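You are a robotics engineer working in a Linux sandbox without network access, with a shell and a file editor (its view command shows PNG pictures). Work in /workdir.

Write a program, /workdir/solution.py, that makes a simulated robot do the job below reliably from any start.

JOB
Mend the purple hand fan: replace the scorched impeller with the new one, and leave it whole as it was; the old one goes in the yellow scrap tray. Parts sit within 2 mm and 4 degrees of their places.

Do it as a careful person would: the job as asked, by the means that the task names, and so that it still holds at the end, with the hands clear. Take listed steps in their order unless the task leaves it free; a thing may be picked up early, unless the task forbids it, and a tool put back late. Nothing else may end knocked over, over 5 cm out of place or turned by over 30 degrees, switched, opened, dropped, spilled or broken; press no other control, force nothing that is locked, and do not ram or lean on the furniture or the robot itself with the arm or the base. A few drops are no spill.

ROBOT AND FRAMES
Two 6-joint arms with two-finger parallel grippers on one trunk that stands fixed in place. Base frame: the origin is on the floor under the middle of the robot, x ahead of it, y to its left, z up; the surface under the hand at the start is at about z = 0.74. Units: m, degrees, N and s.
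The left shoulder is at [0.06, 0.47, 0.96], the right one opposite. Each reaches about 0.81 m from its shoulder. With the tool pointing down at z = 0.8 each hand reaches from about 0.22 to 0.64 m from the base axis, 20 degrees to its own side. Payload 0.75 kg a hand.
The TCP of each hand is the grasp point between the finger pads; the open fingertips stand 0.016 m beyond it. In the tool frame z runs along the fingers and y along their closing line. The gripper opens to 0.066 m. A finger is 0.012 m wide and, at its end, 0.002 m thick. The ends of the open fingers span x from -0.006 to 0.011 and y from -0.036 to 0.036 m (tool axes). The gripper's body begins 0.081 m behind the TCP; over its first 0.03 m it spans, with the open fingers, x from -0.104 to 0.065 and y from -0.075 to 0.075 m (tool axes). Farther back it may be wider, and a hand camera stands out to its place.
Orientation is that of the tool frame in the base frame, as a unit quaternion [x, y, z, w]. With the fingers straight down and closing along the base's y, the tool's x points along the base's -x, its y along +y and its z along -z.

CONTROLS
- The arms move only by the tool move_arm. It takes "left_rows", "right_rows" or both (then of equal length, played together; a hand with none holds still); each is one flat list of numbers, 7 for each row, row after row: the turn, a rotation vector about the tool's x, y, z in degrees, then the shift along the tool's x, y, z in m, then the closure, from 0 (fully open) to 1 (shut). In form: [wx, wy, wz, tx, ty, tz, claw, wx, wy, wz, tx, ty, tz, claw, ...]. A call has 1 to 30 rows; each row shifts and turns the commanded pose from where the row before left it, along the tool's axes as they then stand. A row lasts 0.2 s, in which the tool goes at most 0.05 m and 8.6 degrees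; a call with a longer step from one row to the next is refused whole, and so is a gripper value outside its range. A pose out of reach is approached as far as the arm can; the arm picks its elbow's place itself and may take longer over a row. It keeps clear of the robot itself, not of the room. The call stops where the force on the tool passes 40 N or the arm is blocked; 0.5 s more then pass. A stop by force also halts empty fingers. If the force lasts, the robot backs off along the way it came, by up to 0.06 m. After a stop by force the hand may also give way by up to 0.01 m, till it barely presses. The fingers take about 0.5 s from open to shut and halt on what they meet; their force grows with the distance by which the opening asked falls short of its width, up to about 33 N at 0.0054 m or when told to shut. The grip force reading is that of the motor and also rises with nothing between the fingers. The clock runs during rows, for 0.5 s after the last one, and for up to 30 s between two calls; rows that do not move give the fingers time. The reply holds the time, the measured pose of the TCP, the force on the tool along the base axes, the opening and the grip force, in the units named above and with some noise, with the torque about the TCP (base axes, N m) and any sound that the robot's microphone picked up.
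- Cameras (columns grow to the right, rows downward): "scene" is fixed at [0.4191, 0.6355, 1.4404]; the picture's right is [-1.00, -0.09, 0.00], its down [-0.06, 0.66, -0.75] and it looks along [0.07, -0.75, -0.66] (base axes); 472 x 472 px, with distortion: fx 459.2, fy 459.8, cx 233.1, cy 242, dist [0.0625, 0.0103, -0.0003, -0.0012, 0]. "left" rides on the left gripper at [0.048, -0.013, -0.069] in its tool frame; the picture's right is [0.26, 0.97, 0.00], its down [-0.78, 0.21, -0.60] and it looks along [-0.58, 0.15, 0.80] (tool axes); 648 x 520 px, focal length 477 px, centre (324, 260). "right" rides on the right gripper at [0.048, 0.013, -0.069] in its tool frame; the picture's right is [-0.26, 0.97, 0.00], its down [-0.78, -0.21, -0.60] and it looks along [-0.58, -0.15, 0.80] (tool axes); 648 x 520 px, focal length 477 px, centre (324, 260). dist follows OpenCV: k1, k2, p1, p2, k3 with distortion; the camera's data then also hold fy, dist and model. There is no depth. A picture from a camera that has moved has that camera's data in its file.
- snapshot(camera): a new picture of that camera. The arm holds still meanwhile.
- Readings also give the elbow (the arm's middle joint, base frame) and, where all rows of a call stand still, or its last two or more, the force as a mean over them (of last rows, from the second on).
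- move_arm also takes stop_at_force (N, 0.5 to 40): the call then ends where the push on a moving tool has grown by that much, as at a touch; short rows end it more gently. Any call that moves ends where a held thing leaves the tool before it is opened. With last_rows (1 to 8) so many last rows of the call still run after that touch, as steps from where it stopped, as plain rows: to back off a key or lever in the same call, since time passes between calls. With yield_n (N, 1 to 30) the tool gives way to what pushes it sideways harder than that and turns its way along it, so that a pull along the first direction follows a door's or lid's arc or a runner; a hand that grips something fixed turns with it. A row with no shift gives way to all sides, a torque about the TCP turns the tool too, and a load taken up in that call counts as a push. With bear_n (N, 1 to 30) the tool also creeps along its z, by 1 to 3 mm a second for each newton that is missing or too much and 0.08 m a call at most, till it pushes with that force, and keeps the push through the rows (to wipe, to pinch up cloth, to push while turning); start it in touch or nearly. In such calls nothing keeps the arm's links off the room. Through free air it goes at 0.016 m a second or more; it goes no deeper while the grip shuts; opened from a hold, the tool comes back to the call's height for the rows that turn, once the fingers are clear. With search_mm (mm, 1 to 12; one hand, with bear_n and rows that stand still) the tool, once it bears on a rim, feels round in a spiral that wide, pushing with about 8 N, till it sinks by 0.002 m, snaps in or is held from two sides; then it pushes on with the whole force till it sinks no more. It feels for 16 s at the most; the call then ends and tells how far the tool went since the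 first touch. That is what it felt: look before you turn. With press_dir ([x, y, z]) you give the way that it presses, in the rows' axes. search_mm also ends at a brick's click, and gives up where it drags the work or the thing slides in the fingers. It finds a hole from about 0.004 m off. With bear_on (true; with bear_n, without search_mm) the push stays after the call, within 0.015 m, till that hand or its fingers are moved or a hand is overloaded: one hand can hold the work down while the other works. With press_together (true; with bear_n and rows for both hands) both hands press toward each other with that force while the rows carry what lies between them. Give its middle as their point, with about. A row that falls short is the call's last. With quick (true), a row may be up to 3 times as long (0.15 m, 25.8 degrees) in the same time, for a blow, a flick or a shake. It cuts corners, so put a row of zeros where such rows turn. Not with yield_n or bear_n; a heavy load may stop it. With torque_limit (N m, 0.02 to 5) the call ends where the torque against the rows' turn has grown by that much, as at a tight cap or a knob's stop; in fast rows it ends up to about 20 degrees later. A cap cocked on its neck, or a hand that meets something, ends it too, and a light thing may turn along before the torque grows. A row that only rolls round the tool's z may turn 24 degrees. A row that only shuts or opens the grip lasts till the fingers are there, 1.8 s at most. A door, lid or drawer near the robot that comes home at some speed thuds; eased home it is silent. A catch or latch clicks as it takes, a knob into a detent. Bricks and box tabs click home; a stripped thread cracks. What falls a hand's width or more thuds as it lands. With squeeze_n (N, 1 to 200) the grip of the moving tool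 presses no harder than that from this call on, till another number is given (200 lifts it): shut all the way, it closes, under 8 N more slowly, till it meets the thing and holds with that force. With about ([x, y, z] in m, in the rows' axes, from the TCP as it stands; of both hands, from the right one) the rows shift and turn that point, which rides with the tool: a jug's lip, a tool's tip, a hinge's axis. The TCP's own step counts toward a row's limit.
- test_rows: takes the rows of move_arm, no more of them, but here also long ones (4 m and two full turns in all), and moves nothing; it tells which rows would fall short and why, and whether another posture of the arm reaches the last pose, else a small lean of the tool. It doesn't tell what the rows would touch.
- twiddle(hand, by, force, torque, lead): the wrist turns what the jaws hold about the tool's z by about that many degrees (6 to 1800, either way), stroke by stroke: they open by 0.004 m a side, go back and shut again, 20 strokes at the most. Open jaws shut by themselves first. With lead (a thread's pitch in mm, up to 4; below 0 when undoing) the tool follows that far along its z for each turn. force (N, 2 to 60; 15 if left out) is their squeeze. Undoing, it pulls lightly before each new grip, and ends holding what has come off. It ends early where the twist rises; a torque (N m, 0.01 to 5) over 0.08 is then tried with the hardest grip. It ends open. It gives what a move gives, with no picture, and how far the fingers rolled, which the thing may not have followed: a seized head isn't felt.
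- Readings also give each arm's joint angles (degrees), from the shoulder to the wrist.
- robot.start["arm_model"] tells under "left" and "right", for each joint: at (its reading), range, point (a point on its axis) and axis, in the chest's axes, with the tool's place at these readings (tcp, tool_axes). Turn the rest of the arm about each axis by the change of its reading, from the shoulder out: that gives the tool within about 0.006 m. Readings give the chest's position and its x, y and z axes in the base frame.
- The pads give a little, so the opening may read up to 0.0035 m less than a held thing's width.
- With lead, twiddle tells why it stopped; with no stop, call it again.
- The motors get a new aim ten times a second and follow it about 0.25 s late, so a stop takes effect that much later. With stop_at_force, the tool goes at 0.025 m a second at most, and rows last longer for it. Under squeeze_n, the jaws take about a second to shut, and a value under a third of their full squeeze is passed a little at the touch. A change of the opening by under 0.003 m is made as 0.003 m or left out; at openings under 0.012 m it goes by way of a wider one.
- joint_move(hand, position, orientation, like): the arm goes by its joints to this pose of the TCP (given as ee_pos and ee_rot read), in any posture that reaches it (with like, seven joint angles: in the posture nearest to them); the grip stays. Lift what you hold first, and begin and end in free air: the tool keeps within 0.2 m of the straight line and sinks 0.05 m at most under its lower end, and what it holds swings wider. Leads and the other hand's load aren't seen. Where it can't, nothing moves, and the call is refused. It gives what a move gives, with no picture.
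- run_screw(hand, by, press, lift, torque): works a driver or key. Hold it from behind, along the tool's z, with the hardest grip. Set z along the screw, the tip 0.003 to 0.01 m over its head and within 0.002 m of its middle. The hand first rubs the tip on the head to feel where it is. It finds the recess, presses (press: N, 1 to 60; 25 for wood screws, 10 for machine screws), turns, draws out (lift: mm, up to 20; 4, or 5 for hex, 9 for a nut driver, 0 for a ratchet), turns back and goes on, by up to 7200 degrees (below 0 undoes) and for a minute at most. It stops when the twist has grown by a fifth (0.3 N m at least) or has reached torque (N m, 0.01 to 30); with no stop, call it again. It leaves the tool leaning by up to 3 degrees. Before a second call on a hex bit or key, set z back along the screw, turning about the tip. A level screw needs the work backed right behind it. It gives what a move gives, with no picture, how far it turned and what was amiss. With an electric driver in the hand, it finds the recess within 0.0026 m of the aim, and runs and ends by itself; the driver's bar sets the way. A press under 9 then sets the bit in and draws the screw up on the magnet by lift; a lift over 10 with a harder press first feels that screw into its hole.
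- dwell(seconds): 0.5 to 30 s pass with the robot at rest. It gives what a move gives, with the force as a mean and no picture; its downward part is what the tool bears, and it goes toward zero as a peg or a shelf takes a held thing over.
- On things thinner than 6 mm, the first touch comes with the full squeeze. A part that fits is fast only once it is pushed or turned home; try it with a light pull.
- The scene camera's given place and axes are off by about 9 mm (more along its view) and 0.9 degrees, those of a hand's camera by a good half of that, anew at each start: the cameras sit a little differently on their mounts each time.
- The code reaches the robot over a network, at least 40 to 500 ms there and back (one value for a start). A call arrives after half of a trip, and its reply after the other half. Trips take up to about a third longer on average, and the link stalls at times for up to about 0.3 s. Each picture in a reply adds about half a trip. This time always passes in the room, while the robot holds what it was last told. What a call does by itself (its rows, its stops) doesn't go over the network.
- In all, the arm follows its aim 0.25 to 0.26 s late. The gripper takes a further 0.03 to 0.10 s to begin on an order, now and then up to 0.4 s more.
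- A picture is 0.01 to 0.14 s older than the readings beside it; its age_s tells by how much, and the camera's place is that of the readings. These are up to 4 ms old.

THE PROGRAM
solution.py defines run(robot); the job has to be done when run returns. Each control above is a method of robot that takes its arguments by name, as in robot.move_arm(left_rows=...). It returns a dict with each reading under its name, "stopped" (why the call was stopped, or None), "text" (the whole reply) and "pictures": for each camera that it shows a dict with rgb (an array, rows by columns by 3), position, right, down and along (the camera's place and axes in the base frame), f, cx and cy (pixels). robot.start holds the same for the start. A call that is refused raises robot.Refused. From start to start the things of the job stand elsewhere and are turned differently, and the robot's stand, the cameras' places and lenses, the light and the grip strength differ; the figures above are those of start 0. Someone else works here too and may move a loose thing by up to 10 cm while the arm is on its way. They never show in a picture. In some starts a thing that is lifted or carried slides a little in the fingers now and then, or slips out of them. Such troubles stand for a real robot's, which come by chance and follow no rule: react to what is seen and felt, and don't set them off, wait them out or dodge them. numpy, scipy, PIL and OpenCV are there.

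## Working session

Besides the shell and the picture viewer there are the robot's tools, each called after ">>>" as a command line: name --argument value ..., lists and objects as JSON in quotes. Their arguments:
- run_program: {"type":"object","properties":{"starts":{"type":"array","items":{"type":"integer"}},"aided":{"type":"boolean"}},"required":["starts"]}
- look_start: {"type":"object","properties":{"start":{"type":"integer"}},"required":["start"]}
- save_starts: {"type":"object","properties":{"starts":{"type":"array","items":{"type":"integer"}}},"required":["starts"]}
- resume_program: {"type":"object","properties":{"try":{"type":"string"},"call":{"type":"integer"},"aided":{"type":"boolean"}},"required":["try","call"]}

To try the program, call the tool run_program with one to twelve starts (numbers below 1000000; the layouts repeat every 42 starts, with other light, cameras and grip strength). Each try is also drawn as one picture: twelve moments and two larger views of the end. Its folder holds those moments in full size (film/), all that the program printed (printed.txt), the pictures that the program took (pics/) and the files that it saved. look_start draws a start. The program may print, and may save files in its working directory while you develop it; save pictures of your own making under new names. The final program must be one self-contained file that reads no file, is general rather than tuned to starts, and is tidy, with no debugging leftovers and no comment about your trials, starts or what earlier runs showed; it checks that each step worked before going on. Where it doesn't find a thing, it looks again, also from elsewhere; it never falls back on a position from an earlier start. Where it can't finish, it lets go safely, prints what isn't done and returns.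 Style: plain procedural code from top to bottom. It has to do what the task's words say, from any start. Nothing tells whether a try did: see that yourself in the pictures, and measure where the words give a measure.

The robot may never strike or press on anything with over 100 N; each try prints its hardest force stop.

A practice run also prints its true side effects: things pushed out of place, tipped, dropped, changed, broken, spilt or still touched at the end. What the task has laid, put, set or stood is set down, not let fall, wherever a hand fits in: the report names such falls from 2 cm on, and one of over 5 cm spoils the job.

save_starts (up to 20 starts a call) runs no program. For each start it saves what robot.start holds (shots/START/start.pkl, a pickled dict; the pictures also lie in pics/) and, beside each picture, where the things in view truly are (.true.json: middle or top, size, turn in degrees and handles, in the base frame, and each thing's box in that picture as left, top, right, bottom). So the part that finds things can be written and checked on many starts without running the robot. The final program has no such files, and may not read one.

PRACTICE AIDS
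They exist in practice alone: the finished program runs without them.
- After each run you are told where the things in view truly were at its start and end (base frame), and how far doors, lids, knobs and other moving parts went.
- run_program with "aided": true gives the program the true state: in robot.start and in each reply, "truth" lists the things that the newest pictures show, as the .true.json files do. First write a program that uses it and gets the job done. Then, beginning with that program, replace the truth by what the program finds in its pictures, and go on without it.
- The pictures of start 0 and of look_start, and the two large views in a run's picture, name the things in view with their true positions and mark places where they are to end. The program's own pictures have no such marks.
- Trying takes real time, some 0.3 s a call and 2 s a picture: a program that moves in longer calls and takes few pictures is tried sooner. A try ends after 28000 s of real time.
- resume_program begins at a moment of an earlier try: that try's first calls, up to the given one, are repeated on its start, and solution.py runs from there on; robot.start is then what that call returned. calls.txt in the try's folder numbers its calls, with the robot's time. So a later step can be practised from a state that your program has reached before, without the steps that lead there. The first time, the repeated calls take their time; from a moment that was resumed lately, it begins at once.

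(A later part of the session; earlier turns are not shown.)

```bash
cd /workdir && cat src/g_move.py src/h_survey.py src/i_plan.py
```

```text
# ---------------------------------------------------------------- moving among the things

def grip_pose(place, heading, lean, roll=0.0):
    """The tool's pose with the middle of the fingertips at the place."""
    return tool_pose(place, heading, lean, roll) @ frame([-0.0031, 0, -0.016])


def true_pose(arm):
    return nudged(arm['read'], arm['bias'])


def as_read(arm, pose):
    return nudged(pose, -arm['bias'])


def azimuth_of(arm, place):
    return np.arctan2(place[1] - arm['points'][0][1], place[0] - arm['points'][0][0])


def span(arm, place):
    return length((place - arm['points'][0])[:2])


def nearer_arm(job, place):
    return min(job['left'], job['right'], key=lambda arm: span(arm, place))


def hand_points(opening):
    """Points on the outside of the fingers, the crossbar, the motor, the camera and the wrist, in the tool's axes."""
    slices = ((16, -2, 8, 2.5), (6, -6, 10, 7), (-4, -9, 12, 11), (-14, -13, 14, 15), (-34, -19, 19, 24), (-55, -25, 24, 33))
    points = [[x, side * (opening / MM / 2 + y), z] for z, back, front, thick in slices
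              for x in (back, front) for y in (0, thick) for side in (-1, 1)]
    points += [[x, y, z] for x in (-28, 0, 28) for y in range(-75, 76, 25) for z in (-81, -110)]
    points += [[x, y, z] for x in (-104, -80, -55) for y in (-25, 0, 25) for z in (-81, -110, -140)]
    points += [[x, y, z] for x, z in ((45, -62), (65, -75)) for y in (-25, 0, 25)]
    points += [[x, y, z] for x in (-35, 0, 35) for y in (-35, 0, 35) for z in (-140, -170, -200, -230)]
    return np.array(points) * MM


def obstacles(job, skip=None):
    """Upright prisms (pose, radius or half sizes, top; mm): the robot's stand, the fixture, the fan and the loose things."""
    fixture = job['fixture']
    found = [(frame([-0.32, 0, TABLE]), (500, 1000), 95), (fixture, 37, 14), (fixture, 31, 43), (fixture, 4, 55)]
    found += [(fixture @ frame([0, y * MM, 0]), size, top)
              for y, size, top in ((-89, (20, 56), 47), (-56, (40, 96), 6), (-56, (12, 118), 7), (-130, (28, 9), 36))]
    found += [(fixture, THINGS[name]['radius'], THINGS[name]['seat'] + THINGS[name]['height']) for name in job['fitted']]
    return found + [(pose, THINGS[name]['radius'], THINGS[name]['height'])
                    for name, pose in job['places'].items() if name != skip]


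def gaps(points, prism):
    """How far (mm) the points lie beside a prism and above its top."""
    pose, size, top = prism
    flat = carry(inverse(upright(pose[:3, 3], yaw_of(pose))), points)[..., :2] / MM
    if np.isscalar(size):
        beside = np.linalg.norm(flat, axis=-1) - size
    else:
        beside = np.linalg.norm(np.maximum(np.abs(flat) - size, 0), axis=-1)
    return beside, (points[..., 2] - TABLE) / MM - top


def distance_between(points, others):
    """The least distance (mm, up to 50) of each set of points from the others."""
    return cKDTree(others).query(points, distance_upper_bound=0.05)[0].min(-1).clip(0, 0.05) / MM


def strains(job, arm, poses, opening, prisms):
    """How awkward each pose of the tool is: 0 with room to spare, infinite where it collides or lies out of reach."""
    poses = np.reshape(poses, (-1, 4, 4))
    ease = np.min([ease_of(arm, as_read(arm, raised(poses, height))) for height in (0, 0.07)], axis=0) / DEG
    near, room = ease > 1.5, np.zeros(len(poses))
    points = hand_points(opening) @ poses[near, :3, :3].transpose(0, 2, 1) + poses[near, None, :3, 3]
    room[near] = np.min([np.maximum(*gaps(points, prism)).min(1) for prism in prisms], axis=0)
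    if arm is job['left'] and job['right']['pushing']:
        room[near] = np.minimum(room[near], distance_between(points, carry(true_pose(job['right']), hand_points(0))) - 15)
    return np.where(room > 4, np.maximum(15 - room, 0) + 2 * np.maximum(8 - ease, 0), np.inf)


def ranked(job, arm, options, opening, prisms):
    """Of options (cost, pose of the tool, choice) the possible ones as (cost, choice), by their cost with the strain."""
    costs = strains(job, arm, [pose for _, pose, _ in options], opening, prisms) + [cost for cost, _, _ in options]
    return [(costs[k], options[k][2]) for k in np.argsort(costs) if costs[k] < np.inf] + [(np.inf, None)]


def cheapest(options, extra, limit=60):
    """Of options (cost, choice) the best with extra(choice) added, trying no more than so many of them."""
    best = (np.inf, None)
    for cost, choice in sorted(options, key=lambda option: option[0])[:limit]:
        if cost < best[0] - 1:
            best = min(best, (cost + extra(choice), choice), key=lambda option: option[0])
    return best


def slipped(arm):
    return arm['held'] is not None and arm['opening'] < (THINGS[arm['held']['name']]['width'] - 10) * MM


def check_move(arm, played):
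    if slipped(arm):
        raise Trouble('the %s slipped out of the fingers' % arm['held']['name'])
    if not played:
        raise Trouble('the %s arm was stopped: %s' % (arm['hand'], arm['reply']['stopped'] or 'out of reach'))


def glide(arm, goal, stride=0.04):
    """Moves straight to a true pose, by so much a row."""
    check_move(arm, follow(arm, between(arm['read'], as_read(arm, goal), stride)))


def miss_of(arm, goal):
    return difference(goal, true_pose(arm))


def arrived(arm, goal, tolerance):
    miss = miss_of(arm, goal)
    return length(miss[:2]) < tolerance and abs(miss[2]) < 1.5 * tolerance and length(miss[3:]) < 1.5 * DEG


def settle(arm, goal, tolerance):
    """Repeats small moves till the readings agree with the goal."""
    for _ in range(5):
        if not arrived(arm, goal, tolerance):
            glide(arm, nudged(true_pose(arm), miss_of(arm, goal) * 0.8), 0.01)


def travel(job, arm, goal):
    """Takes the tool to a true pose, passing above whatever lies on the way."""
    start, points, prisms = true_pose(arm), hand_points(arm['opening']), obstacles(job)
    if arm['held']:
        foot = ring(THINGS[arm['held']['name']]['radius'], 0, 0, 16)[:, :3]
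        points = np.vstack([points, carry(arm['held']['pose'], np.vstack([foot, foot / 2]))])
    level = 0.0
    for pose in between(start, goal, 0.008):
        outside = carry(pose, points)
        lowest = (outside[:, 2].min() - TABLE) / MM
        for prism in prisms:
            beside, above = gaps(outside, prism)
            lowest = min(lowest, above[beside < 12].min(initial=np.inf))
        level = max(level, pose[2, 3] + (12 - lowest) * MM)
    if level > start[2, 3] + 2 * MM:
        glide(arm, raised(start, level - start[2, 3]), 0.012)
    glide(arm, raised(goal, max(level - goal[2, 3], 0)), 0.025 if arm['held'] else 0.04)
    if level > goal[2, 3] + MM:
        glide(arm, goal, 0.012)


def lower(arm, goal, heights):
    """Goes down by these heights above the goal (mm) till something bears the hand. Gives the height of that, or None."""
    free, last = None, -miss_of(arm, goal)[2] / MM
    for height in heights:
        glide(arm, raised(goal, height * MM), max((last - height) / 4, 1) * MM)
        last, force = -miss_of(arm, goal)[2] / MM, arm['force'][2]
        free = np.clip(force, 2, 4) if free is None else free
        if force > free + 3.5 or (last > height + 3 and force > free + 1.5):
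            return last
    return None


def go_home(job, arm):
    home = tool_pose([0.28, 0.36 * arm['side'], 1.0])
    if job['fixture'] is None:
        glide(arm, home)
    elif not arrived(arm, home, 0.02):
        travel(job, arm, home)


def release_fan(job):
    arm = job['right']
    if arm['pushing']:
        push(arm, 0.0)
        glide(arm, raised(true_pose(arm), 0.04), 0.008)
        go_home(job, arm)
        set_opening(arm, OPEN)


def make_way(job, arm):
    """Takes the other hand away from the table."""
    release_fan(job)
    go_home(job, job['right' if arm is job['left'] else 'left'])


# ---------------------------------------------------------------- surveying the table

HEADING, LEAN = -45 * DEG, 15 * DEG
LOOKOUTS = [[(0.25, 0.22, -8), (0.25, 0.04, -8)], [(0.3, 0.12, -20), (0.42, 0.2, -10), (0.25, 0.34, -8)]]


def take_pictures(job, arm, lookouts):
    """Pictures of the table from above, each with the tool's pose as read."""
    pictures = []
    for x, y, lean in lookouts:
        pose = tool_pose([x, y * arm['side'], 1.0], -15 * DEG * arm['side'], lean * DEG)
        if job['fixture'] is None:
            glide(arm, pose)
        else:
            travel(job, arm, pose)
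        pictures.append((snapshot(arm), arm['read']))
    return pictures


def first_views(job, arm):
    """Calibrates the hand's camera and gives its views of the table."""
    pictures = []
    for lookouts in LOOKOUTS:
        pictures += take_pictures(job, arm, lookouts)
        if calibrate_camera(arm, [picture for picture, _ in pictures]):
            views = [view_of(arm, *item) for item in pictures]
            arm['table'] = table_colour(views)
            go_home(job, arm)
            return views
    raise Trouble('the %s camera does not show its fingers' % arm['hand'])


def view_fan(job, arm, offsets, heading, lean):
    """Sights the fan from each of these offsets from its head. Gives the read and the true places of the tool."""
    pairs = []
    for offset in offsets:
        travel(job, arm, tool_pose(carry(job['fixture'], np.array(offset) * MM), heading + yaw_of(job['fixture']), lean))
        if sight_fan(job, look(arm), (15, 6), 90)['good']:
            pairs.append((arm['read'][:3, 3], true_pose(arm)[:3, 3]))
    return np.array(pairs).reshape(-1, 2, 3)


def anchor_fixture(job):
    """Sets the fixture's place and yaw so that the left tool's true places agree best with its readings."""
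    arm = job['left']
    pairs = view_fan(job, arm, [(-95, -35, 170), (-15, 55, 170), (-80, 50, 150)], HEADING, 5 * DEG)
    if len(pairs) < 2:
        raise Trouble('the fan is not seen clearly')
    read, true = pairs[:, 0, :2] @ [1, 1j], pairs[:, 1, :2] @ [1, 1j]
    spin = np.vdot(true - true.mean(), read - read.mean())
    shift = read.mean() - spin / abs(spin) * true.mean()
    change = upright([shift.real, shift.imag, 0], np.angle(spin))
    job['fixture'] = change @ job['fixture']
    arm['bias'] = difference(change @ true_pose(arm), arm['read'])


def survey(job):
    """Finds the fan, the tray, the new impeller and the bare parts of the table."""
    left, right = job['left'], job['right']
    go_home(job, left)
    views = first_views(job, right) + first_views(job, left)
    for arm in (left, right, None):
        if spot_fan(job, views):
            break
        if arm is None:
            raise Trouble('the fan is not found')
        views += [view_of(arm, *item) for item in take_pictures(job, arm, LOOKOUTS[1])]
        go_home(job, arm)
    anchor_fixture(job)
    go_home(job, left)
    if not any(len(view_fan(job, right, [offset], 50 * DEG, LEAN)) for offset in ((-70, -135, 170), (-90, -160, 200))):
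        raise Trouble('the right hand does not see the fan')
    job['bare'] = bare_table(views)
    for name in ('tray', 'new impeller'):
        if not note_thing(job, views, name) and not search(job, name):
            raise Trouble('the %s is not found' % name)


def note_thing(job, views, name):
    pose = spot_thing(job, views, name)
    if pose is not None:
        job['places'][name] = pose
    return pose is not None


def search(job, name):
    """Looks for a loose thing from above, with either hand, and notes where the others are now."""
    last = job['places'].get(name)
    arms = [job['left'], job['right']][::-1 if last is not None and last[1, 3] < -0.05 else 1]
    for lookouts in LOOKOUTS:
        for arm in arms:
            make_way(job, arm)
            views = [view_of(arm, *item) for item in take_pictures(job, arm, lookouts)]
            for other in set(job['places']) - {name}:
                note_thing(job, views, other)
            if note_thing(job, views, name):
                return True
    return False


def look_at(job, arm, place, distance):
    """Looks at a place from about this distance, past whatever the hand holds."""
    ray, liked, options = UP, 10, []
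    if arm['held']:
        ray, liked, distance = turn([-15 * DEG, 0, 0]) @ UP, 0, 0.28
    for lean in range(0, 41, 5):
        for aside in (0, -20, 20):
            for stretch in (1, 1.25, 1.5):
                tool = tool_pose([0, 0, 0], azimuth_of(arm, place) + aside * DEG, lean * DEG)
                pose = frame(place - carry(tool @ arm['camera'], ray * distance * stretch)) @ tool
                options.append((abs(lean - liked) / 3 + abs(aside) / 10 + 20 * (stretch - 1), raised(pose, -0.015), pose))
    _, pose = ranked(job, arm, options, arm['opening'], obstacles(job))[0]
    if pose is not None:
        travel(job, arm, pose)
    return look(arm)


def locate(job, name, arm=None):
    """Makes sure where a loose thing is now: first from near by, then all over the table. Gives the near view."""
    for _ in range(3):
        place = job['places'][name][:3, 3]
        eye = arm or (job['left'] if span(job['left'], place) < 0.65 else nearer_arm(job, place))
        make_way(job, eye)
        view = look_at(job, eye, np.r_[place[:2], TABLE + 0.012], 0.23 if name == 'tray' else 0.17)
        pose, share = match_thing(view, name, upright([*place[:2], TABLE], yaw_of(job['places'][name])), 0.025)
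        if share > 0.6:
            job['places'][name] = pose
            return view
        if note_thing(job, [view], name):
            continue
        if eye['held']:
            park(job, eye)
            search(job, name)
            raise Trouble('the %s is not where it was' % name)
        if not search(job, name):
            break
    raise Trouble('the %s is not found' % name)


# ---------------------------------------------------------------- choosing grips and places

def grip_on(name, pose, heading, lean):
    """The tool's pose for gripping a part that stands at this pose; the heading counts from the part's own axes."""
    return grip_pose(carry(pose, UP * THINGS[name]['grip'] * MM), yaw_of(pose) + heading, lean)


def held_with(name, heading, lean):
    """The part's pose in the tool's axes under such a grip."""
    return inverse(grip_on(name, np.eye(4), heading, lean))


def heading_in(held):
    """The tool's heading in the axes of the part that it holds."""
    return yaw_of(inverse(held) @ tool_pose([0, 0, 0]))


def fitting_grip(job, name, pose):
    """The left hand's best grip on a part at this pose that also suits the head: its cost and (arm, heading, lean)."""
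    arm, thing, prisms = job['left'], THINGS[name], obstacles(job, name)
    opening, period = thing['opening'] * MM, 2 * np.pi / thing['folds']
    grips = [(HEADING + aside * DEG, lean * DEG) for aside in thing['asides'] for lean in range(0, 31, 5)]
    options = [(abs(heading - HEADING) / (6 * DEG) + abs(lean - LEAN) / (3 * DEG),
                grip_on(name, seat_of(job, name), heading, lean), (heading, lean)) for heading, lean in grips]
    azimuth, choices = azimuth_of(arm, pose[:3, 3]) - yaw_of(pose), []
    for cost, (heading, lean) in ranked(job, arm, options, opening, prisms[:1])[:-1]:
        choices += [(cost + abs(wrapped(turned - azimuth)) / (10 * DEG), grip_on(name, pose, turned, lean), (arm, turned, lean))
                    for turned in heading + period * np.arange(thing['folds']) if abs(wrapped(turned - azimuth)) < 70 * DEG]
    return ranked(job, arm, choices, opening, prisms)[0]


def tray_place(job, arm, held):
    """How this hand best lays the impeller that it holds so into the tray: the cost and the tool's pose."""
    tray = job['places']['tray']
    tray = upright([*tray[:2, 3], TABLE + np.clip(tray[2, 3] - TABLE, -0.006, 0.006)], yaw_of(tray))
    prisms = [prism for prism in obstacles(job, 'old impeller') if prism[1] != THINGS['tray']['radius']]
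    prisms += [(tray @ frame([x * MM, y * MM, 0]), size, 19) for sign in (1, -1)
               for x, y, size in ((sign * 71, 0, (20, 76)), (0, sign * 56, (91, 20)))]
    azimuth, options = azimuth_of(arm, tray[:3, 3]), []
    for aside in (0, -15, 15, -30, 30):
        for tip in range(0, 31, 5):
            axes = turn(UP * (azimuth + aside * DEG)) @ turn([0, -tip * DEG, 0]) @ turn(-UP * heading_in(held))
            tool = frame(UP * (4 + 0.33 * tip) * MM, axes) @ inverse(held)
            for x in (-22, -11, 0, 11, 22):
                for y in (-8, 0, 8):
                    pose = frame(carry(tray, [x * MM, y * MM, 0])) @ tool
                    options.append((abs(x) / 8 + abs(y) / 3 + abs(aside) / 15 + tip / 2.5, pose, pose))
    return ranked(job, arm, options, 0.042, prisms)[0]


def table_grips(job, name, pose):
    """For either hand and each lean the best grip on a part at this pose, as (cost, (arm, heading, lean))."""
    prisms, best = obstacles(job, name), {}
    for arm in (job['left'], job['right']):
        azimuth = azimuth_of(arm, pose[:3, 3]) - yaw_of(pose)
        grips = [(azimuth + aside * DEG, lean * DEG) for aside in range(-60, 61, 10) for lean in range(0, 46, 5)]
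        options = [(abs(heading - azimuth) / (10 * DEG) + abs(lean - LEAN) / (3 * DEG), grip_on(name, pose, heading, lean),
                    (arm, heading, lean)) for heading, lean in grips]
        for cost, grip in ranked(job, arm, options, THINGS[name]['opening'] * MM, prisms)[:-1]:
            best.setdefault((arm['hand'], grip[2]), (cost, grip))
    return list(best.values())


def scrap_grip(job, pose, known):
    """The best grip on the old impeller at this pose for laying it in the tray; known keeps what each lean costs there."""
    def onward(grip):
        arm, heading, lean = grip
        if (arm['hand'], lean) not in known:
            known[arm['hand'], lean] = tray_place(job, arm, held_with('old impeller', heading, lean))[0]
        return known[arm['hand'], lean]

    return cheapest(table_grips(job, 'old impeller', pose), onward)


def free_spots(job, arm, name, held, taker):
    """Poses on the bare table at which this hand can set down a part that it holds so for the taker, with their costs."""
    thing, prisms = THINGS[name], obstacles(job, name)
    cells = GRID[::3, ::3].reshape(-1, 3)
    bare = job['bare'][::3, ::3].ravel() - thing['radius']
    clear = np.min([gaps(cells, prism)[0] for prism in prisms], axis=0) - thing['radius']
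    other = np.linalg.norm((cells - taker['points'][0])[:, :2], axis=1)
    costs = np.linalg.norm((cells - job['fixture'][:3, 3])[:, :2], axis=1) / 0.03 + np.maximum(other - 0.58, 0) / 0.006
    costs += np.maximum(25 - bare, 0) / 2 + np.maximum(35 - clear, 0) / 2
    usable, options = (bare > 8) & (clear > 12) & (costs < 30), []
    heading, tool = heading_in(held), inverse(held)
    for cell, cost in zip(cells[usable], costs[usable]):
        for aside in (0, -25, 25):
            pose = upright(cell, azimuth_of(arm, cell) + aside * DEG - heading)
            options.append((cost + abs(aside) / 10, pose @ tool, pose))
    return ranked(job, arm, options, thing['opening'] * MM, prisms)


def holding_pose(job):
    """The right tool's pose on the handle that leaves the left hand room at the head."""
    place, options = carry(job['fixture'], np.array([0, -72, 47]) * MM), []
    working = np.vstack([carry(raised(grip_on('cup', seat_of(job, 'cup'), HEADING, LEAN), height), hand_points(OPEN))
                         for height in (0, 0.025, 0.05, 0.075)])
    for heading in range(40, 121, 10):
        for lean in range(20, 51, 5):
            pose = grip_pose(place, heading * DEG, lean * DEG, 90 * DEG)
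            crowded = 2 * max(45 - distance_between(carry(pose, hand_points(0)), working), 0)
            options.append((abs(lean - 40) / 2 + abs(heading - 80) / 5 + crowded, raised(pose, 0.012), pose))
    _, pose = ranked(job, job['right'], options, 0, obstacles(job))[0]
    if pose is None:
        raise Trouble('the right hand cannot reach the handle')
    return pose
```

```bash
cd /workdir && cat src/j_handle.py src/k_steps.py x_dev.py sm.py
```

```text
# ---------------------------------------------------------------- handling the parts

def sight_part(job, arm, name):
    """Looks at a part under the hand, on the fan or on the table, and gives its pose."""
    view = look(arm)
    if name in job['fitted']:
        result = sight_fan(job, view, play=0.3 if name in job['tight'] else 1.0)
        if not result['good']:
            raise Trouble('the %s is not seen on the fan' % name)
        return seat_of(job, name) @ nudged(np.eye(4), result['offset'])
    last = job['places'][name]
    pose, share = match_thing(view, name, upright([*last[:2, 3], TABLE], yaw_of(last)), 0.02)
    if share < 0.55:
        raise Trouble('the %s is not where it was' % name)
    job['places'][name] = pose
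    return pose


def grasp(job, name, arm, heading, lean):
    """Brings the open fingers over a part, centres them by sight, goes down and shuts them."""
    thing = THINGS[name]
    hover = thing['height'] - thing['grip'] + 10
    set_opening(arm, thing['opening'] * MM)
    pose = seat_of(job, name) if name in job['fitted'] else job['places'][name]
    travel(job, arm, raised(grip_on(name, pose, heading, lean), (hover + 12) * MM))
    for _ in range(4):
        pose = sight_part(job, arm, name)
        grip = grip_on(name, pose, heading, lean)
        if arrived(arm, raised(grip, hover * MM), 3 * MM):
            break
        glide(arm, raised(grip, hover * MM), 0.006)
    settle(arm, raised(grip, hover * MM), 1.3 * MM)
    if lower(arm, grip, [hover - 14, (hover - 14) / 2, 0.5]) is not None and miss_of(arm, grip)[2] < -3 * MM:
        raise Trouble('the fingers are stopped on the way down to the %s' % name)
    settle(arm, grip, 1.6 * MM)
    set_opening(arm, 0, squeeze_n=thing['squeeze'])
    if abs(arm['opening'] / MM - thing['width']) > 4.5:
        raise Trouble('the fingers did not close on the %s' % name)
    arm['held'] = {'name': name, 'pose': inverse(true_pose(arm)) @ pose}


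def check_held(arm):
    """Looks at the part in the hand and gives the view."""
    view = look(arm)
    if not sight_held(view):
        raise Trouble('the %s does not sit well in the fingers' % arm['held']['name'])
    return view


def pick_up(job, name, arm, heading, lean):
    make_way(job, arm)
    grasp(job, name, arm, heading, lean)
    del job['places'][name]
    glide(arm, raised(true_pose(arm), 0.02), 0.004)
    check_held(arm)


def let_go(arm, opening=None):
    """Eases off, opens the fingers and draws them straight up."""
    thing, arm['held'] = THINGS[arm['held']['name']], None
    start = true_pose(arm)
    send(arm, [arm['read']])
    set_opening(arm, opening or thing['opening'] * MM)
    glide(arm, raised(start, (thing['height'] - thing['grip'] + 20) * MM), 0.004)


def touch_down(arm, pose, heights, tolerance):
    """Lowers the held part towards a pose till it rests. Tells whether it does so at about the right height."""
    height = lower(arm, pose @ inverse(arm['held']['pose']), [*heights, *np.arange(7, -13, -2.5)])
    if height is not None and height > 7 and sight_held(look(arm)):
        height = ((true_pose(arm) @ arm['held']['pose'])[2, 3] - pose[2, 3]) / MM
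    return height is not None and height < tolerance


def set_down(job, arm, pose):
    """Stands the held part on the table."""
    name = arm['held']['name']
    if pose is None:
        raise Trouble('there is no free place for the %s' % name)
    travel(job, arm, raised(pose @ inverse(arm['held']['pose']), 0.032))
    sight_held(look(arm))
    if not touch_down(arm, pose, [22, 13], 9):
        job['bare'][np.linalg.norm(GRID - pose[:3, 3], axis=2) < 0.05] = 0
        raise Trouble('the %s does not come to rest on the table' % name)
    job['places'][name] = upright(pose[:3, 3], yaw_of(pose))
    let_go(arm)
    sight_part(job, arm, name)


def park(job, arm):
    set_down(job, arm, free_spots(job, arm, arm['held']['name'], arm['held']['pose'], arm)[0][1])


def hold_fan(job):
    """Presses the handle down with the shut right hand, so that tight parts can be pulled off the head."""
    arm, pose = job['right'], holding_pose(job)
    make_way(job, arm)
    set_opening(arm, 0, squeeze_n=20)
    travel(job, arm, raised(pose, 0.025))
    settle(arm, raised(pose, 0.02), 2.5 * MM)
    if lower(arm, pose, np.arange(8, -15, -2.5)) is None:
        raise Trouble('the right hand does not feel the handle')
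    for force in (8, 12, 16, 20):
        if arm['force'][2] < 17:
            check_move(arm, push(arm, force))
    if arm['force'][2] < 12 or length(miss_of(arm, pose)[:3]) > 0.015:
        raise Trouble('the right hand does not bear on the handle')


def head_height(job):
    """How high (mm) the uppermost part or the motor's shaft stands."""
    return max([51] + [THINGS[name]['seat'] + THINGS[name]['height'] for name in job['fitted']])


def pull_off(job, name):
    """Takes the uppermost part off the head."""
    arm = job['left']
    if name in job['tight'] and not job['right']['pushing']:
        hold_fan(job)
    arm['heard'] = ''
    grasp(job, name, arm, HEADING, LEAN)
    start = true_pose(arm)
    for _ in range(12):
        risen = -miss_of(arm, start)[2]
        if 'pop' in arm['heard']:
            job['tight'].discard(name)
        if name not in job['tight'] or risen > 0.008 or arm['force'][2] < -25:
            break
        glide(arm, raised(start, risen + 0.003), 0.0015)
    if name in job['tight']:
        glide(arm, start, 0.002)
        let_go(arm)
        release_fan(job)
        raise Trouble('the %s does not come off' % name)
    glide(arm, raised(start, 0.01), 0.002)
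    job['fitted'].pop()
    glide(arm, raised(start, (head_height(job) + 10 - THINGS[name]['seat']) * MM), 0.003)
    if not sight_fan(job, check_held(arm))['good']:
        raise Trouble('the fan is not seen in its fixture')


def insert(job, name):
    """Lowers the held part on to its seat, aligning it by sight."""
    arm, thing = job['left'], THINGS[name]

    def goal_at(yaw):
        return seat_of(job, name) @ upright([0, 0, 0], yaw) @ inverse(arm['held']['pose'])

    yaws = np.arange(thing['folds']) * 2 * np.pi / thing['folds']
    options = [(abs(wrapped(yaw + heading_in(arm['held']['pose']) - HEADING)) / (6 * DEG), goal_at(yaw), yaw) for yaw in yaws]
    _, best = ranked(job, arm, options, arm['opening'], obstacles(job)[:1])[0]
    if best is None:
        raise Trouble('the %s cannot be seated with this grip' % name)
    above = head_height(job) + 10 - thing['seat']
    travel(job, arm, raised(goal_at(best), (above + 4) * MM))
    for _ in range(4):
        for height in (above - 4, thing['entry']):
            if not sight_fan(job, check_held(arm), (2, 1), 15)['good']:
                raise Trouble('the head is not seen under the %s' % name)
            goal = goal_at(best)
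            glide(arm, raised(goal, height * MM), 0.003)
            settle(arm, raised(goal, height * MM), (1.0 if height == thing['entry'] else 2.0) * MM)
        height = lower(arm, goal, [thing['entry'] - 4, *np.arange(2, -7, -2)])
        if height is not None and height > 3:
            glide(arm, raised(goal, (height - 3) * MM), 0.001)
            height = -miss_of(arm, goal)[2] / MM
        if height is not None and height <= 3:
            return
        glide(arm, raised(goal, above * MM), 0.003)
    raise Trouble('the %s does not go on' % name)


def press_home(arm):
    """Pushes straight down, harder and harder, till the part under the hand snaps in, and eases off again."""
    start = true_pose(arm)
    for force in range(4, 29, 3):
        if 'snap' in arm['heard'] or arm['force'][2] > 27 or miss_of(arm, start)[2] > 0.005 or not push(arm, force):
            break
    push(arm, 0.0)


def press_top(job, name):
    """Presses on the middle of a part that lies loose on its seat."""
    arm = job['left']
    top = grip_pose(carry(seat_of(job, name), UP * THINGS[name]['height'] * MM), HEADING, LEAN)
    set_opening(arm, 0, squeeze_n=20)
    travel(job, arm, raised(top, 0.02))
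    settle(arm, raised(top, 0.012), MM)
    if lower(arm, top, np.arange(6, -7, -2)) is not None:
        press_home(arm)
    glide(arm, raised(top, 0.02), 0.004)
    set_opening(arm, OPEN)


def sits_well(job, name):
    """Looks at the uppermost part: whether it is in its place on the head."""
    arm = job['left']
    travel(job, arm, raised(grip_on(name, seat_of(job, name), HEADING, LEAN), (THINGS[name]['height'] + 15) * MM))
    result = sight_fan(job, look(arm), play=2.0)
    offset = result['offset']
    return result['good'] and result['share'][2] > 0.6 and length(offset[:3]) < 1.8 * MM and length(offset[3:5]) < 3 * DEG


def lay_in_tray(job, arm, pose):
    """Lowers the held old impeller into the tray."""
    travel(job, arm, raised(pose, 0.036))
    settle(arm, raised(pose, 0.032), 2 * MM)
    if not touch_down(arm, pose @ arm['held']['pose'], [24, 15], 13):
        raise Trouble('the old impeller does not come to rest in the tray')
    job['places']['old impeller'] = upright([*carry(pose, arm['held']['pose'][:3, 3])[:2], TABLE])
    let_go(arm, 0.042)
    set_opening(arm, OPEN)


def seen_in_tray(job, arm):
    """Looks whether the old impeller lies in the tray."""
    view, tray = locate(job, 'tray', arm), job['places']['tray']
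    points = carry(inverse(tray), on_level(view, np.argwhere(coloured(view, 'brown'))[:, ::-1], tray[2, 3] - TABLE + 0.014))
    inside = (np.abs(points[:, :2]) < [0.051, 0.036]).all(1)
    scale = view['f'] * MM / length(camera_of(view)[:3, 3] - tray[:3, 3])
    return inside.sum() / scale ** 2 > 150


# ---------------------------------------------------------------- the steps of the job

def holder_of(job, name):
    return next((job[hand] for hand in ('left', 'right') if job[hand]['held'] and job[hand]['held']['name'] == name), None)


def take_off(job, name):
    """Takes a part off the head and stands it on the table."""
    if name in job['fitted']:
        pull_off(job, name)
    if holder_of(job, name):
        park(job, job['left'])


def scrap(job, name):
    """Takes the old impeller off the shaft and lays it in the tray, by way of the table where the tray is far."""
    if name in job['fitted']:
        pull_off(job, name)
    release_fan(job)
    arm = holder_of(job, name)
    for _ in range(4):
        if holder_of(job, name) is None:
            if seen_in_tray(job, arm):
                job['places'].pop(name, None)
                return
            locate(job, name)
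            _, grip = scrap_grip(job, job['places'][name], {})
            if grip is None:
                raise Trouble('neither hand can take the old impeller to the tray')
            pick_up(job, name, *grip)
        arm, tray, pose = holder_of(job, name), job['places']['tray'][:3, 3], None
        if span(arm, tray) < 0.72 or arm is nearer_arm(job, tray):
            sight_held(locate(job, 'tray', arm))
            _, pose = tray_place(job, arm, arm['held']['pose'])
        if pose is not None:
            lay_in_tray(job, arm, pose)
        else:
            spots, known = free_spots(job, arm, name, arm['held']['pose'], nearer_arm(job, tray)), {}
            set_down(job, arm, cheapest(spots, lambda spot: min(scrap_grip(job, spot, known)[0], 100), 20)[1])
            arm = None
    raise Trouble('the old impeller is not seen in the tray')


def fetch(job, name):
    """Takes a part from the table into the left hand, after bringing it nearer where it lies awkwardly."""
    for patience in (20, 35, 60):
        locate(job, name)
        cost, grip = fitting_grip(job, name, job['places'][name])
        relay = None
        if cost > patience:
            _, relay = cheapest(table_grips(job, name, job['places'][name]),
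                                lambda each: free_spots(job, each[0], name, held_with(name, *each[1:]), job['left'])[0][0])
        if relay is None:
            break
        pick_up(job, name, *relay)
        spots = free_spots(job, relay[0], name, relay[0]['held']['pose'], job['left'])
        set_down(job, relay[0], cheapest(spots, lambda pose: min(fitting_grip(job, name, pose)[0], 100))[1])
    if grip is None or relay is not None:
        raise Trouble('the %s is out of reach' % name)
    pick_up(job, name, *grip)


def put_on(job, name):
    """Puts a part on the head and presses it home, unless it is the duct, which only rests there."""
    arm = job['left']
    if name in job['fitted']:
        if sits_well(job, name) and (name == 'duct' or name in job['tight']):
            return
        if name in job['tight']:
            raise Trouble('the %s is not seen in its place' % name)
        pull_off(job, name)
    else:
        if holder_of(job, name):
            park(job, holder_of(job, name))
        fetch(job, name)
    arm['heard'] = ''
    insert(job, name)
    job['fitted'].append(name)
    if name != 'duct':
        press_home(arm)
    let_go(arm)
    if name != 'duct' and 'snap' not in arm['heard']:
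        press_top(job, name)
    if 'snap' in arm['heard']:
        job['tight'].add(name)
    if not sits_well(job, name) or (name != 'duct' and name not in job['tight']):
        raise Trouble('the %s does not sit in its place' % name)


def recover(job, name):
    """After a step went wrong: frees the hands, lifts them and notes where a lost part may be."""
    for arm in (job['left'], job['right']):
        if arm is job['right'] and arm['pushing']:
            continue
        if arm['pushing']:
            push(arm, 0.0)
        if arm['held'] and (slipped(arm) or name in job['fitted']):
            if name not in job['fitted']:
                job['places'][name] = upright([*true_pose(arm)[:2, 3], TABLE], yaw_of(true_pose(arm) @ arm['held']['pose']))
            arm['held'] = None
        pose = true_pose(arm)
        if not arm['held'] and arm is job['left'] and name in THINGS:
            set_opening(arm, max(THINGS[name]['opening'] * MM, arm['opening']))
        if pose[2, 3] < TABLE + 0.11:
            glide(arm, raised(pose, TABLE + 0.11 - pose[2, 3]), 0.006)
        if not arm['held']:
            set_opening(arm, OPEN)


def attempt(job, step, name):
    """Does a step, beginning it anew where it goes wrong. Tells whether it got done."""
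    for tried in range(6):
        try:
            if tried:
                recover(job, name)
            step(job, name)
            return True
        except (Trouble, job['left']['robot'].Refused) as trouble:
            print('Trouble:', trouble)
    return False


def withdraw(job, name):
    """Sets down whatever is held and takes both hands clear."""
    if job['fixture'] is not None:
        release_fan(job)
        for arm in (job['left'], job['right']):
            if arm['held']:
                park(job, arm)
    for arm in (job['left'], job['right']):
        go_home(job, arm)


STEPS = [(lambda job, name: survey(job), 'table', 'survey the table'),
         (take_off, 'cup', 'take off the rear cup'),
         (take_off, 'duct', 'take off the air duct'),
         (scrap, 'old impeller', 'put the scorched impeller in the tray'),
         (put_on, 'new impeller', 'fit the new impeller'),
         (put_on, 'duct', 'put back the air duct'),
         (put_on, 'cup', 'put back the rear cup')]


def run(robot):
    job = {'left': make_arm(robot, 'left'), 'right': make_arm(robot, 'right'), 'fixture': None, 'body': np.eye(4),
           'fitted': ['old impeller', 'duct', 'cup'], 'tight': {'old impeller', 'cup'}, 'places': {}}
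    for done, (step, name, _) in enumerate(STEPS):
        if not attempt(job, step, name):
            print('Not done:', '; '.join(words for _, _, words in STEPS[done:]))
            attempt(job, recover, name)
            break
    else:
        print('The fan is mended and the scorched impeller lies in the tray.')
    attempt(job, withdraw, name)

import pickle,time,traceback
np.set_printoptions(precision=1,suppress=True,linewidth=200)
LOG=[];NOTES=open('notes.txt','w');DEPTH=[0];SHOTS=[0];TRUTH={}
def note(*a): print('  '*DEPTH[0]+' '.join(str(x) for x in a),file=NOTES,flush=True)
def short(p): return '%s y%.1f t%.1f'%((p[:3,3]-UP*TABLE)/MM,yaw_of(p)/DEG,tilt_of(p)/DEG)
_send=send
def send(arm,aims,**o):
    ok=_send(arm,aims,**o);r=arm['reply']
    extra=[l for l in r['text'].split('\n') if not any(l.startswith(k) for k in('left_','right_','left joints','right joints','clock','chest','stops so far'))]
    MOVES.append(dict(call=CALLS[0],hand=arm['hand'],aims=list(aims),aim=arm['aim'],read=arm['read'],joints=arm['joints'],force=arm['force'],torque=np.array(r[arm['hand']+'_wrist_torque']),o=o,text=r['text'],held=bool(arm['held']),bias=arm['bias']))
    note('>',arm['hand'][0],'c%d'%CALLS[0],'t%.0f'%r['clock'],'tip',(carry(true_pose(arm),[.0031,0,.016])-UP*TABLE)/MM,'F',arm['force'],'R%.0f'%r['right_force'][2] if arm['hand']=='left' and JOB['right']['pushing'] else '','w%.1f'%(arm['opening']/MM),{k:v for k,v in o.items() if k!='press_dir'} or '',r['stopped'] or '',extra or '')
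    return ok
CALLS=[0];STATES={};MOVES=[]
class Counted:
    def __init__(s,r): s.r=r;s.start=r.start;s.Refused=r.Refused
    def __getattr__(s,n):
        def call(**k): CALLS[0]+=1;return getattr(s.r,n)(**k)
        return call
def snapshot(arm):
    r=arm['robot'].snapshot(camera=arm['hand']);p=r['pictures'][arm['hand']];SHOTS[0]+=1
    T={t['name']:t for t in r.get('truth') or [] if 'centre' in t}
    ch=[]
    for n,k in(('rear cup','cup'),('air duct','duct'),('scorched impeller','old'),('new impeller','new'),('rejected hand fan','fan'),('yellow scrap tray','tray')):
        if n in T:
            t=T[n];s='%s(%d %d %d y%d t%d)'%(k,round(t['centre'][0]*1000),round(t['centre'][1]*1000),round(t['foot_top_z'][0]*1000-740),t['yaw']+90,t['tilt'])
            if TRUTH.get(k)!=s: ch.append(s);TRUTH[k]=s
    cv2.imwrite('s%03d.png'%SHOTS[0],p['rgb'][...,::-1])
    p['n']=SHOTS[0];LOG.append(dict(n=SHOTS[0],call=CALLS[0],pic={k:v for k,v in p.items() if k!='rgb'},hand=arm['hand'],arm={k:(dict(v) if k=='held' and v else v) for k,v in arm.items() if k not in('robot','reply')},job=pickle.loads(pickle.dumps({k:v for k,v in JOB.items() if k not in('left','right','bare')})),truth=T,fits=[]))
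    note('# s%d'%SHOTS[0],'c%d'%CALLS[0],*ch);return p
JOB={}
_make_view=make_view
def make_view(p,*a):
    v=_make_view(p,*a);v['n']=p.get('n');return v
_fit=fit
def fit(scene,*a,**k):
    r=_fit(scene,*a,**k);out=[]
    for view,shape,pose,solids in scene(r['x']):
        t,u,n=outline(view,shape,pose,solids)
        if len(t): o,c=nearest_steps(view,t[:,6].astype(int),u,n,2);out.append(np.c_[u,(np.abs(o)<1)&(c>.2)])
    if out and view.get('n'): LOG[view['n']-1]['fits'].append((traceback.extract_stack()[-2].name,np.vstack(out).astype('f4')))
    return r
def wrap(name,say=None,enter=True):
    f=globals().get(name)
    if f is None: return
    def g(*a,**k):
        if enter: STATES[CALLS[0]]=pickle.dumps({k:({q:w for q,w in v.items() if q not in('robot','reply')} if k in('left','right') else v) for k,v in JOB.items()})
        if enter: note('*',name,*[x if isinstance(x,str) else x['hand'] if isinstance(x,dict) and 'hand' in x else '%.3g'%x if isinstance(x,float) else '' for x in a]);DEPTH[0]+=1
        try: r=f(*a,**k)
        except Trouble as e:
            if not hasattr(e,'said'): note('!! Trouble',e);e.said=1
            raise
        finally: DEPTH[0]-=enter
        if say: note('=',name,say(r,*a))
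        return r
    globals()[name]=g
for n in('survey','search','locate','grasp','pick_up','set_down','hold_fan','pull_off','insert','press_home','press_top','let_go','fetch','scrap','put_on','take_off','recover','lay_in_tray','withdraw'): wrap(n)
wrap('sits_well',lambda r,*a:r,False);wrap('seen_in_tray',lambda r,*a:r,False)
STEPS=[(globals().get(f.__name__,f),n,w) for f,n,w in STEPS]
_attempt=attempt
def attempt(job,*a):
    global JOB
    JOB=job;return _attempt(job,*a)
_run=run
def run(robot):
    try: _run(Counted(robot))
    finally: dump()
wrap('sight_fan',lambda r,job,v,*a:'%s bias %s body %s off %s %s %s'%(r['good'],r['bias']/POSE_STEP,np.r_[r['body'][:2,3]/MM,yaw_of(r['body'])/DEG],r['offset']/POSE_STEP,np.round(np.array(r['share'])*100).astype(int),r['count']),False)
wrap('match_thing',lambda r,v,n,*a:'s%s %s %s %.2f'%(v['n'],n,short(r[0]),r[1]),False)
wrap('sight_held',lambda r,v:'%s in hand %s; world %s'%(r,v['arm']['held']['pose'][:3,3]/MM,short(true_pose(v['arm'])@v['arm']['held']['pose'])),False)
wrap('anchor_fixture',lambda r,job:short(job['fixture']))
wrap('lower',lambda r,*a:r and round(r,1))
def dump(): pickle.dump(STATES,open('states.pkl','wb'));pickle.dump(LOG,open('log.pkl','wb'));pickle.dump(MOVES,open('moves.pkl','wb'))

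def restore(robot,blob,call):
    import base64,zlib
    JOB.update(pickle.loads(zlib.decompress(base64.b64decode(blob))));CALLS[0]=call
    for h in('left','right'): JOB[h].update(robot=robot,reply=robot.start)
    return JOB
#!/usr/bin/env python3
"""sm.py RUN: short summary of each try of a run"""
import sys,glob,re
for d in sorted(glob.glob('/workdir/runs/%s*'%sys.argv[1]),key=lambda d:int(d.split('start')[-1].split('_')[0])):
    try: L=open(d+'/notes.txt').read().split('\n')
    except Exception: continue
    out=[];c=''
    for i,l in enumerate(L):
        m=re.search(r' c(\d+)',l)
        if m: c=m.group(1)
        t=l.strip()
        if t.startswith('* ') and t.split()[1] in('search','pick_up','press_top','recover','lay_in_tray','insert'):
            w=t.split();out.append({'pick_up':'pick:','lay_in_tray':'tray:','insert':'ins:'}.get(w[1],w[1]+':')+''.join(x[0] for x in w[2:] if x[0].isalpha()))
        if t.startswith('!!'): out.append('\n   [%d c%s %s]'%(i+1,c,t[11:]))
        if 'heard' in t: out.append('<'+re.findall(r"heard: ([^']*)",t)[0]+'>')
    print(d.split('/')[-1],' '.join(out))
```

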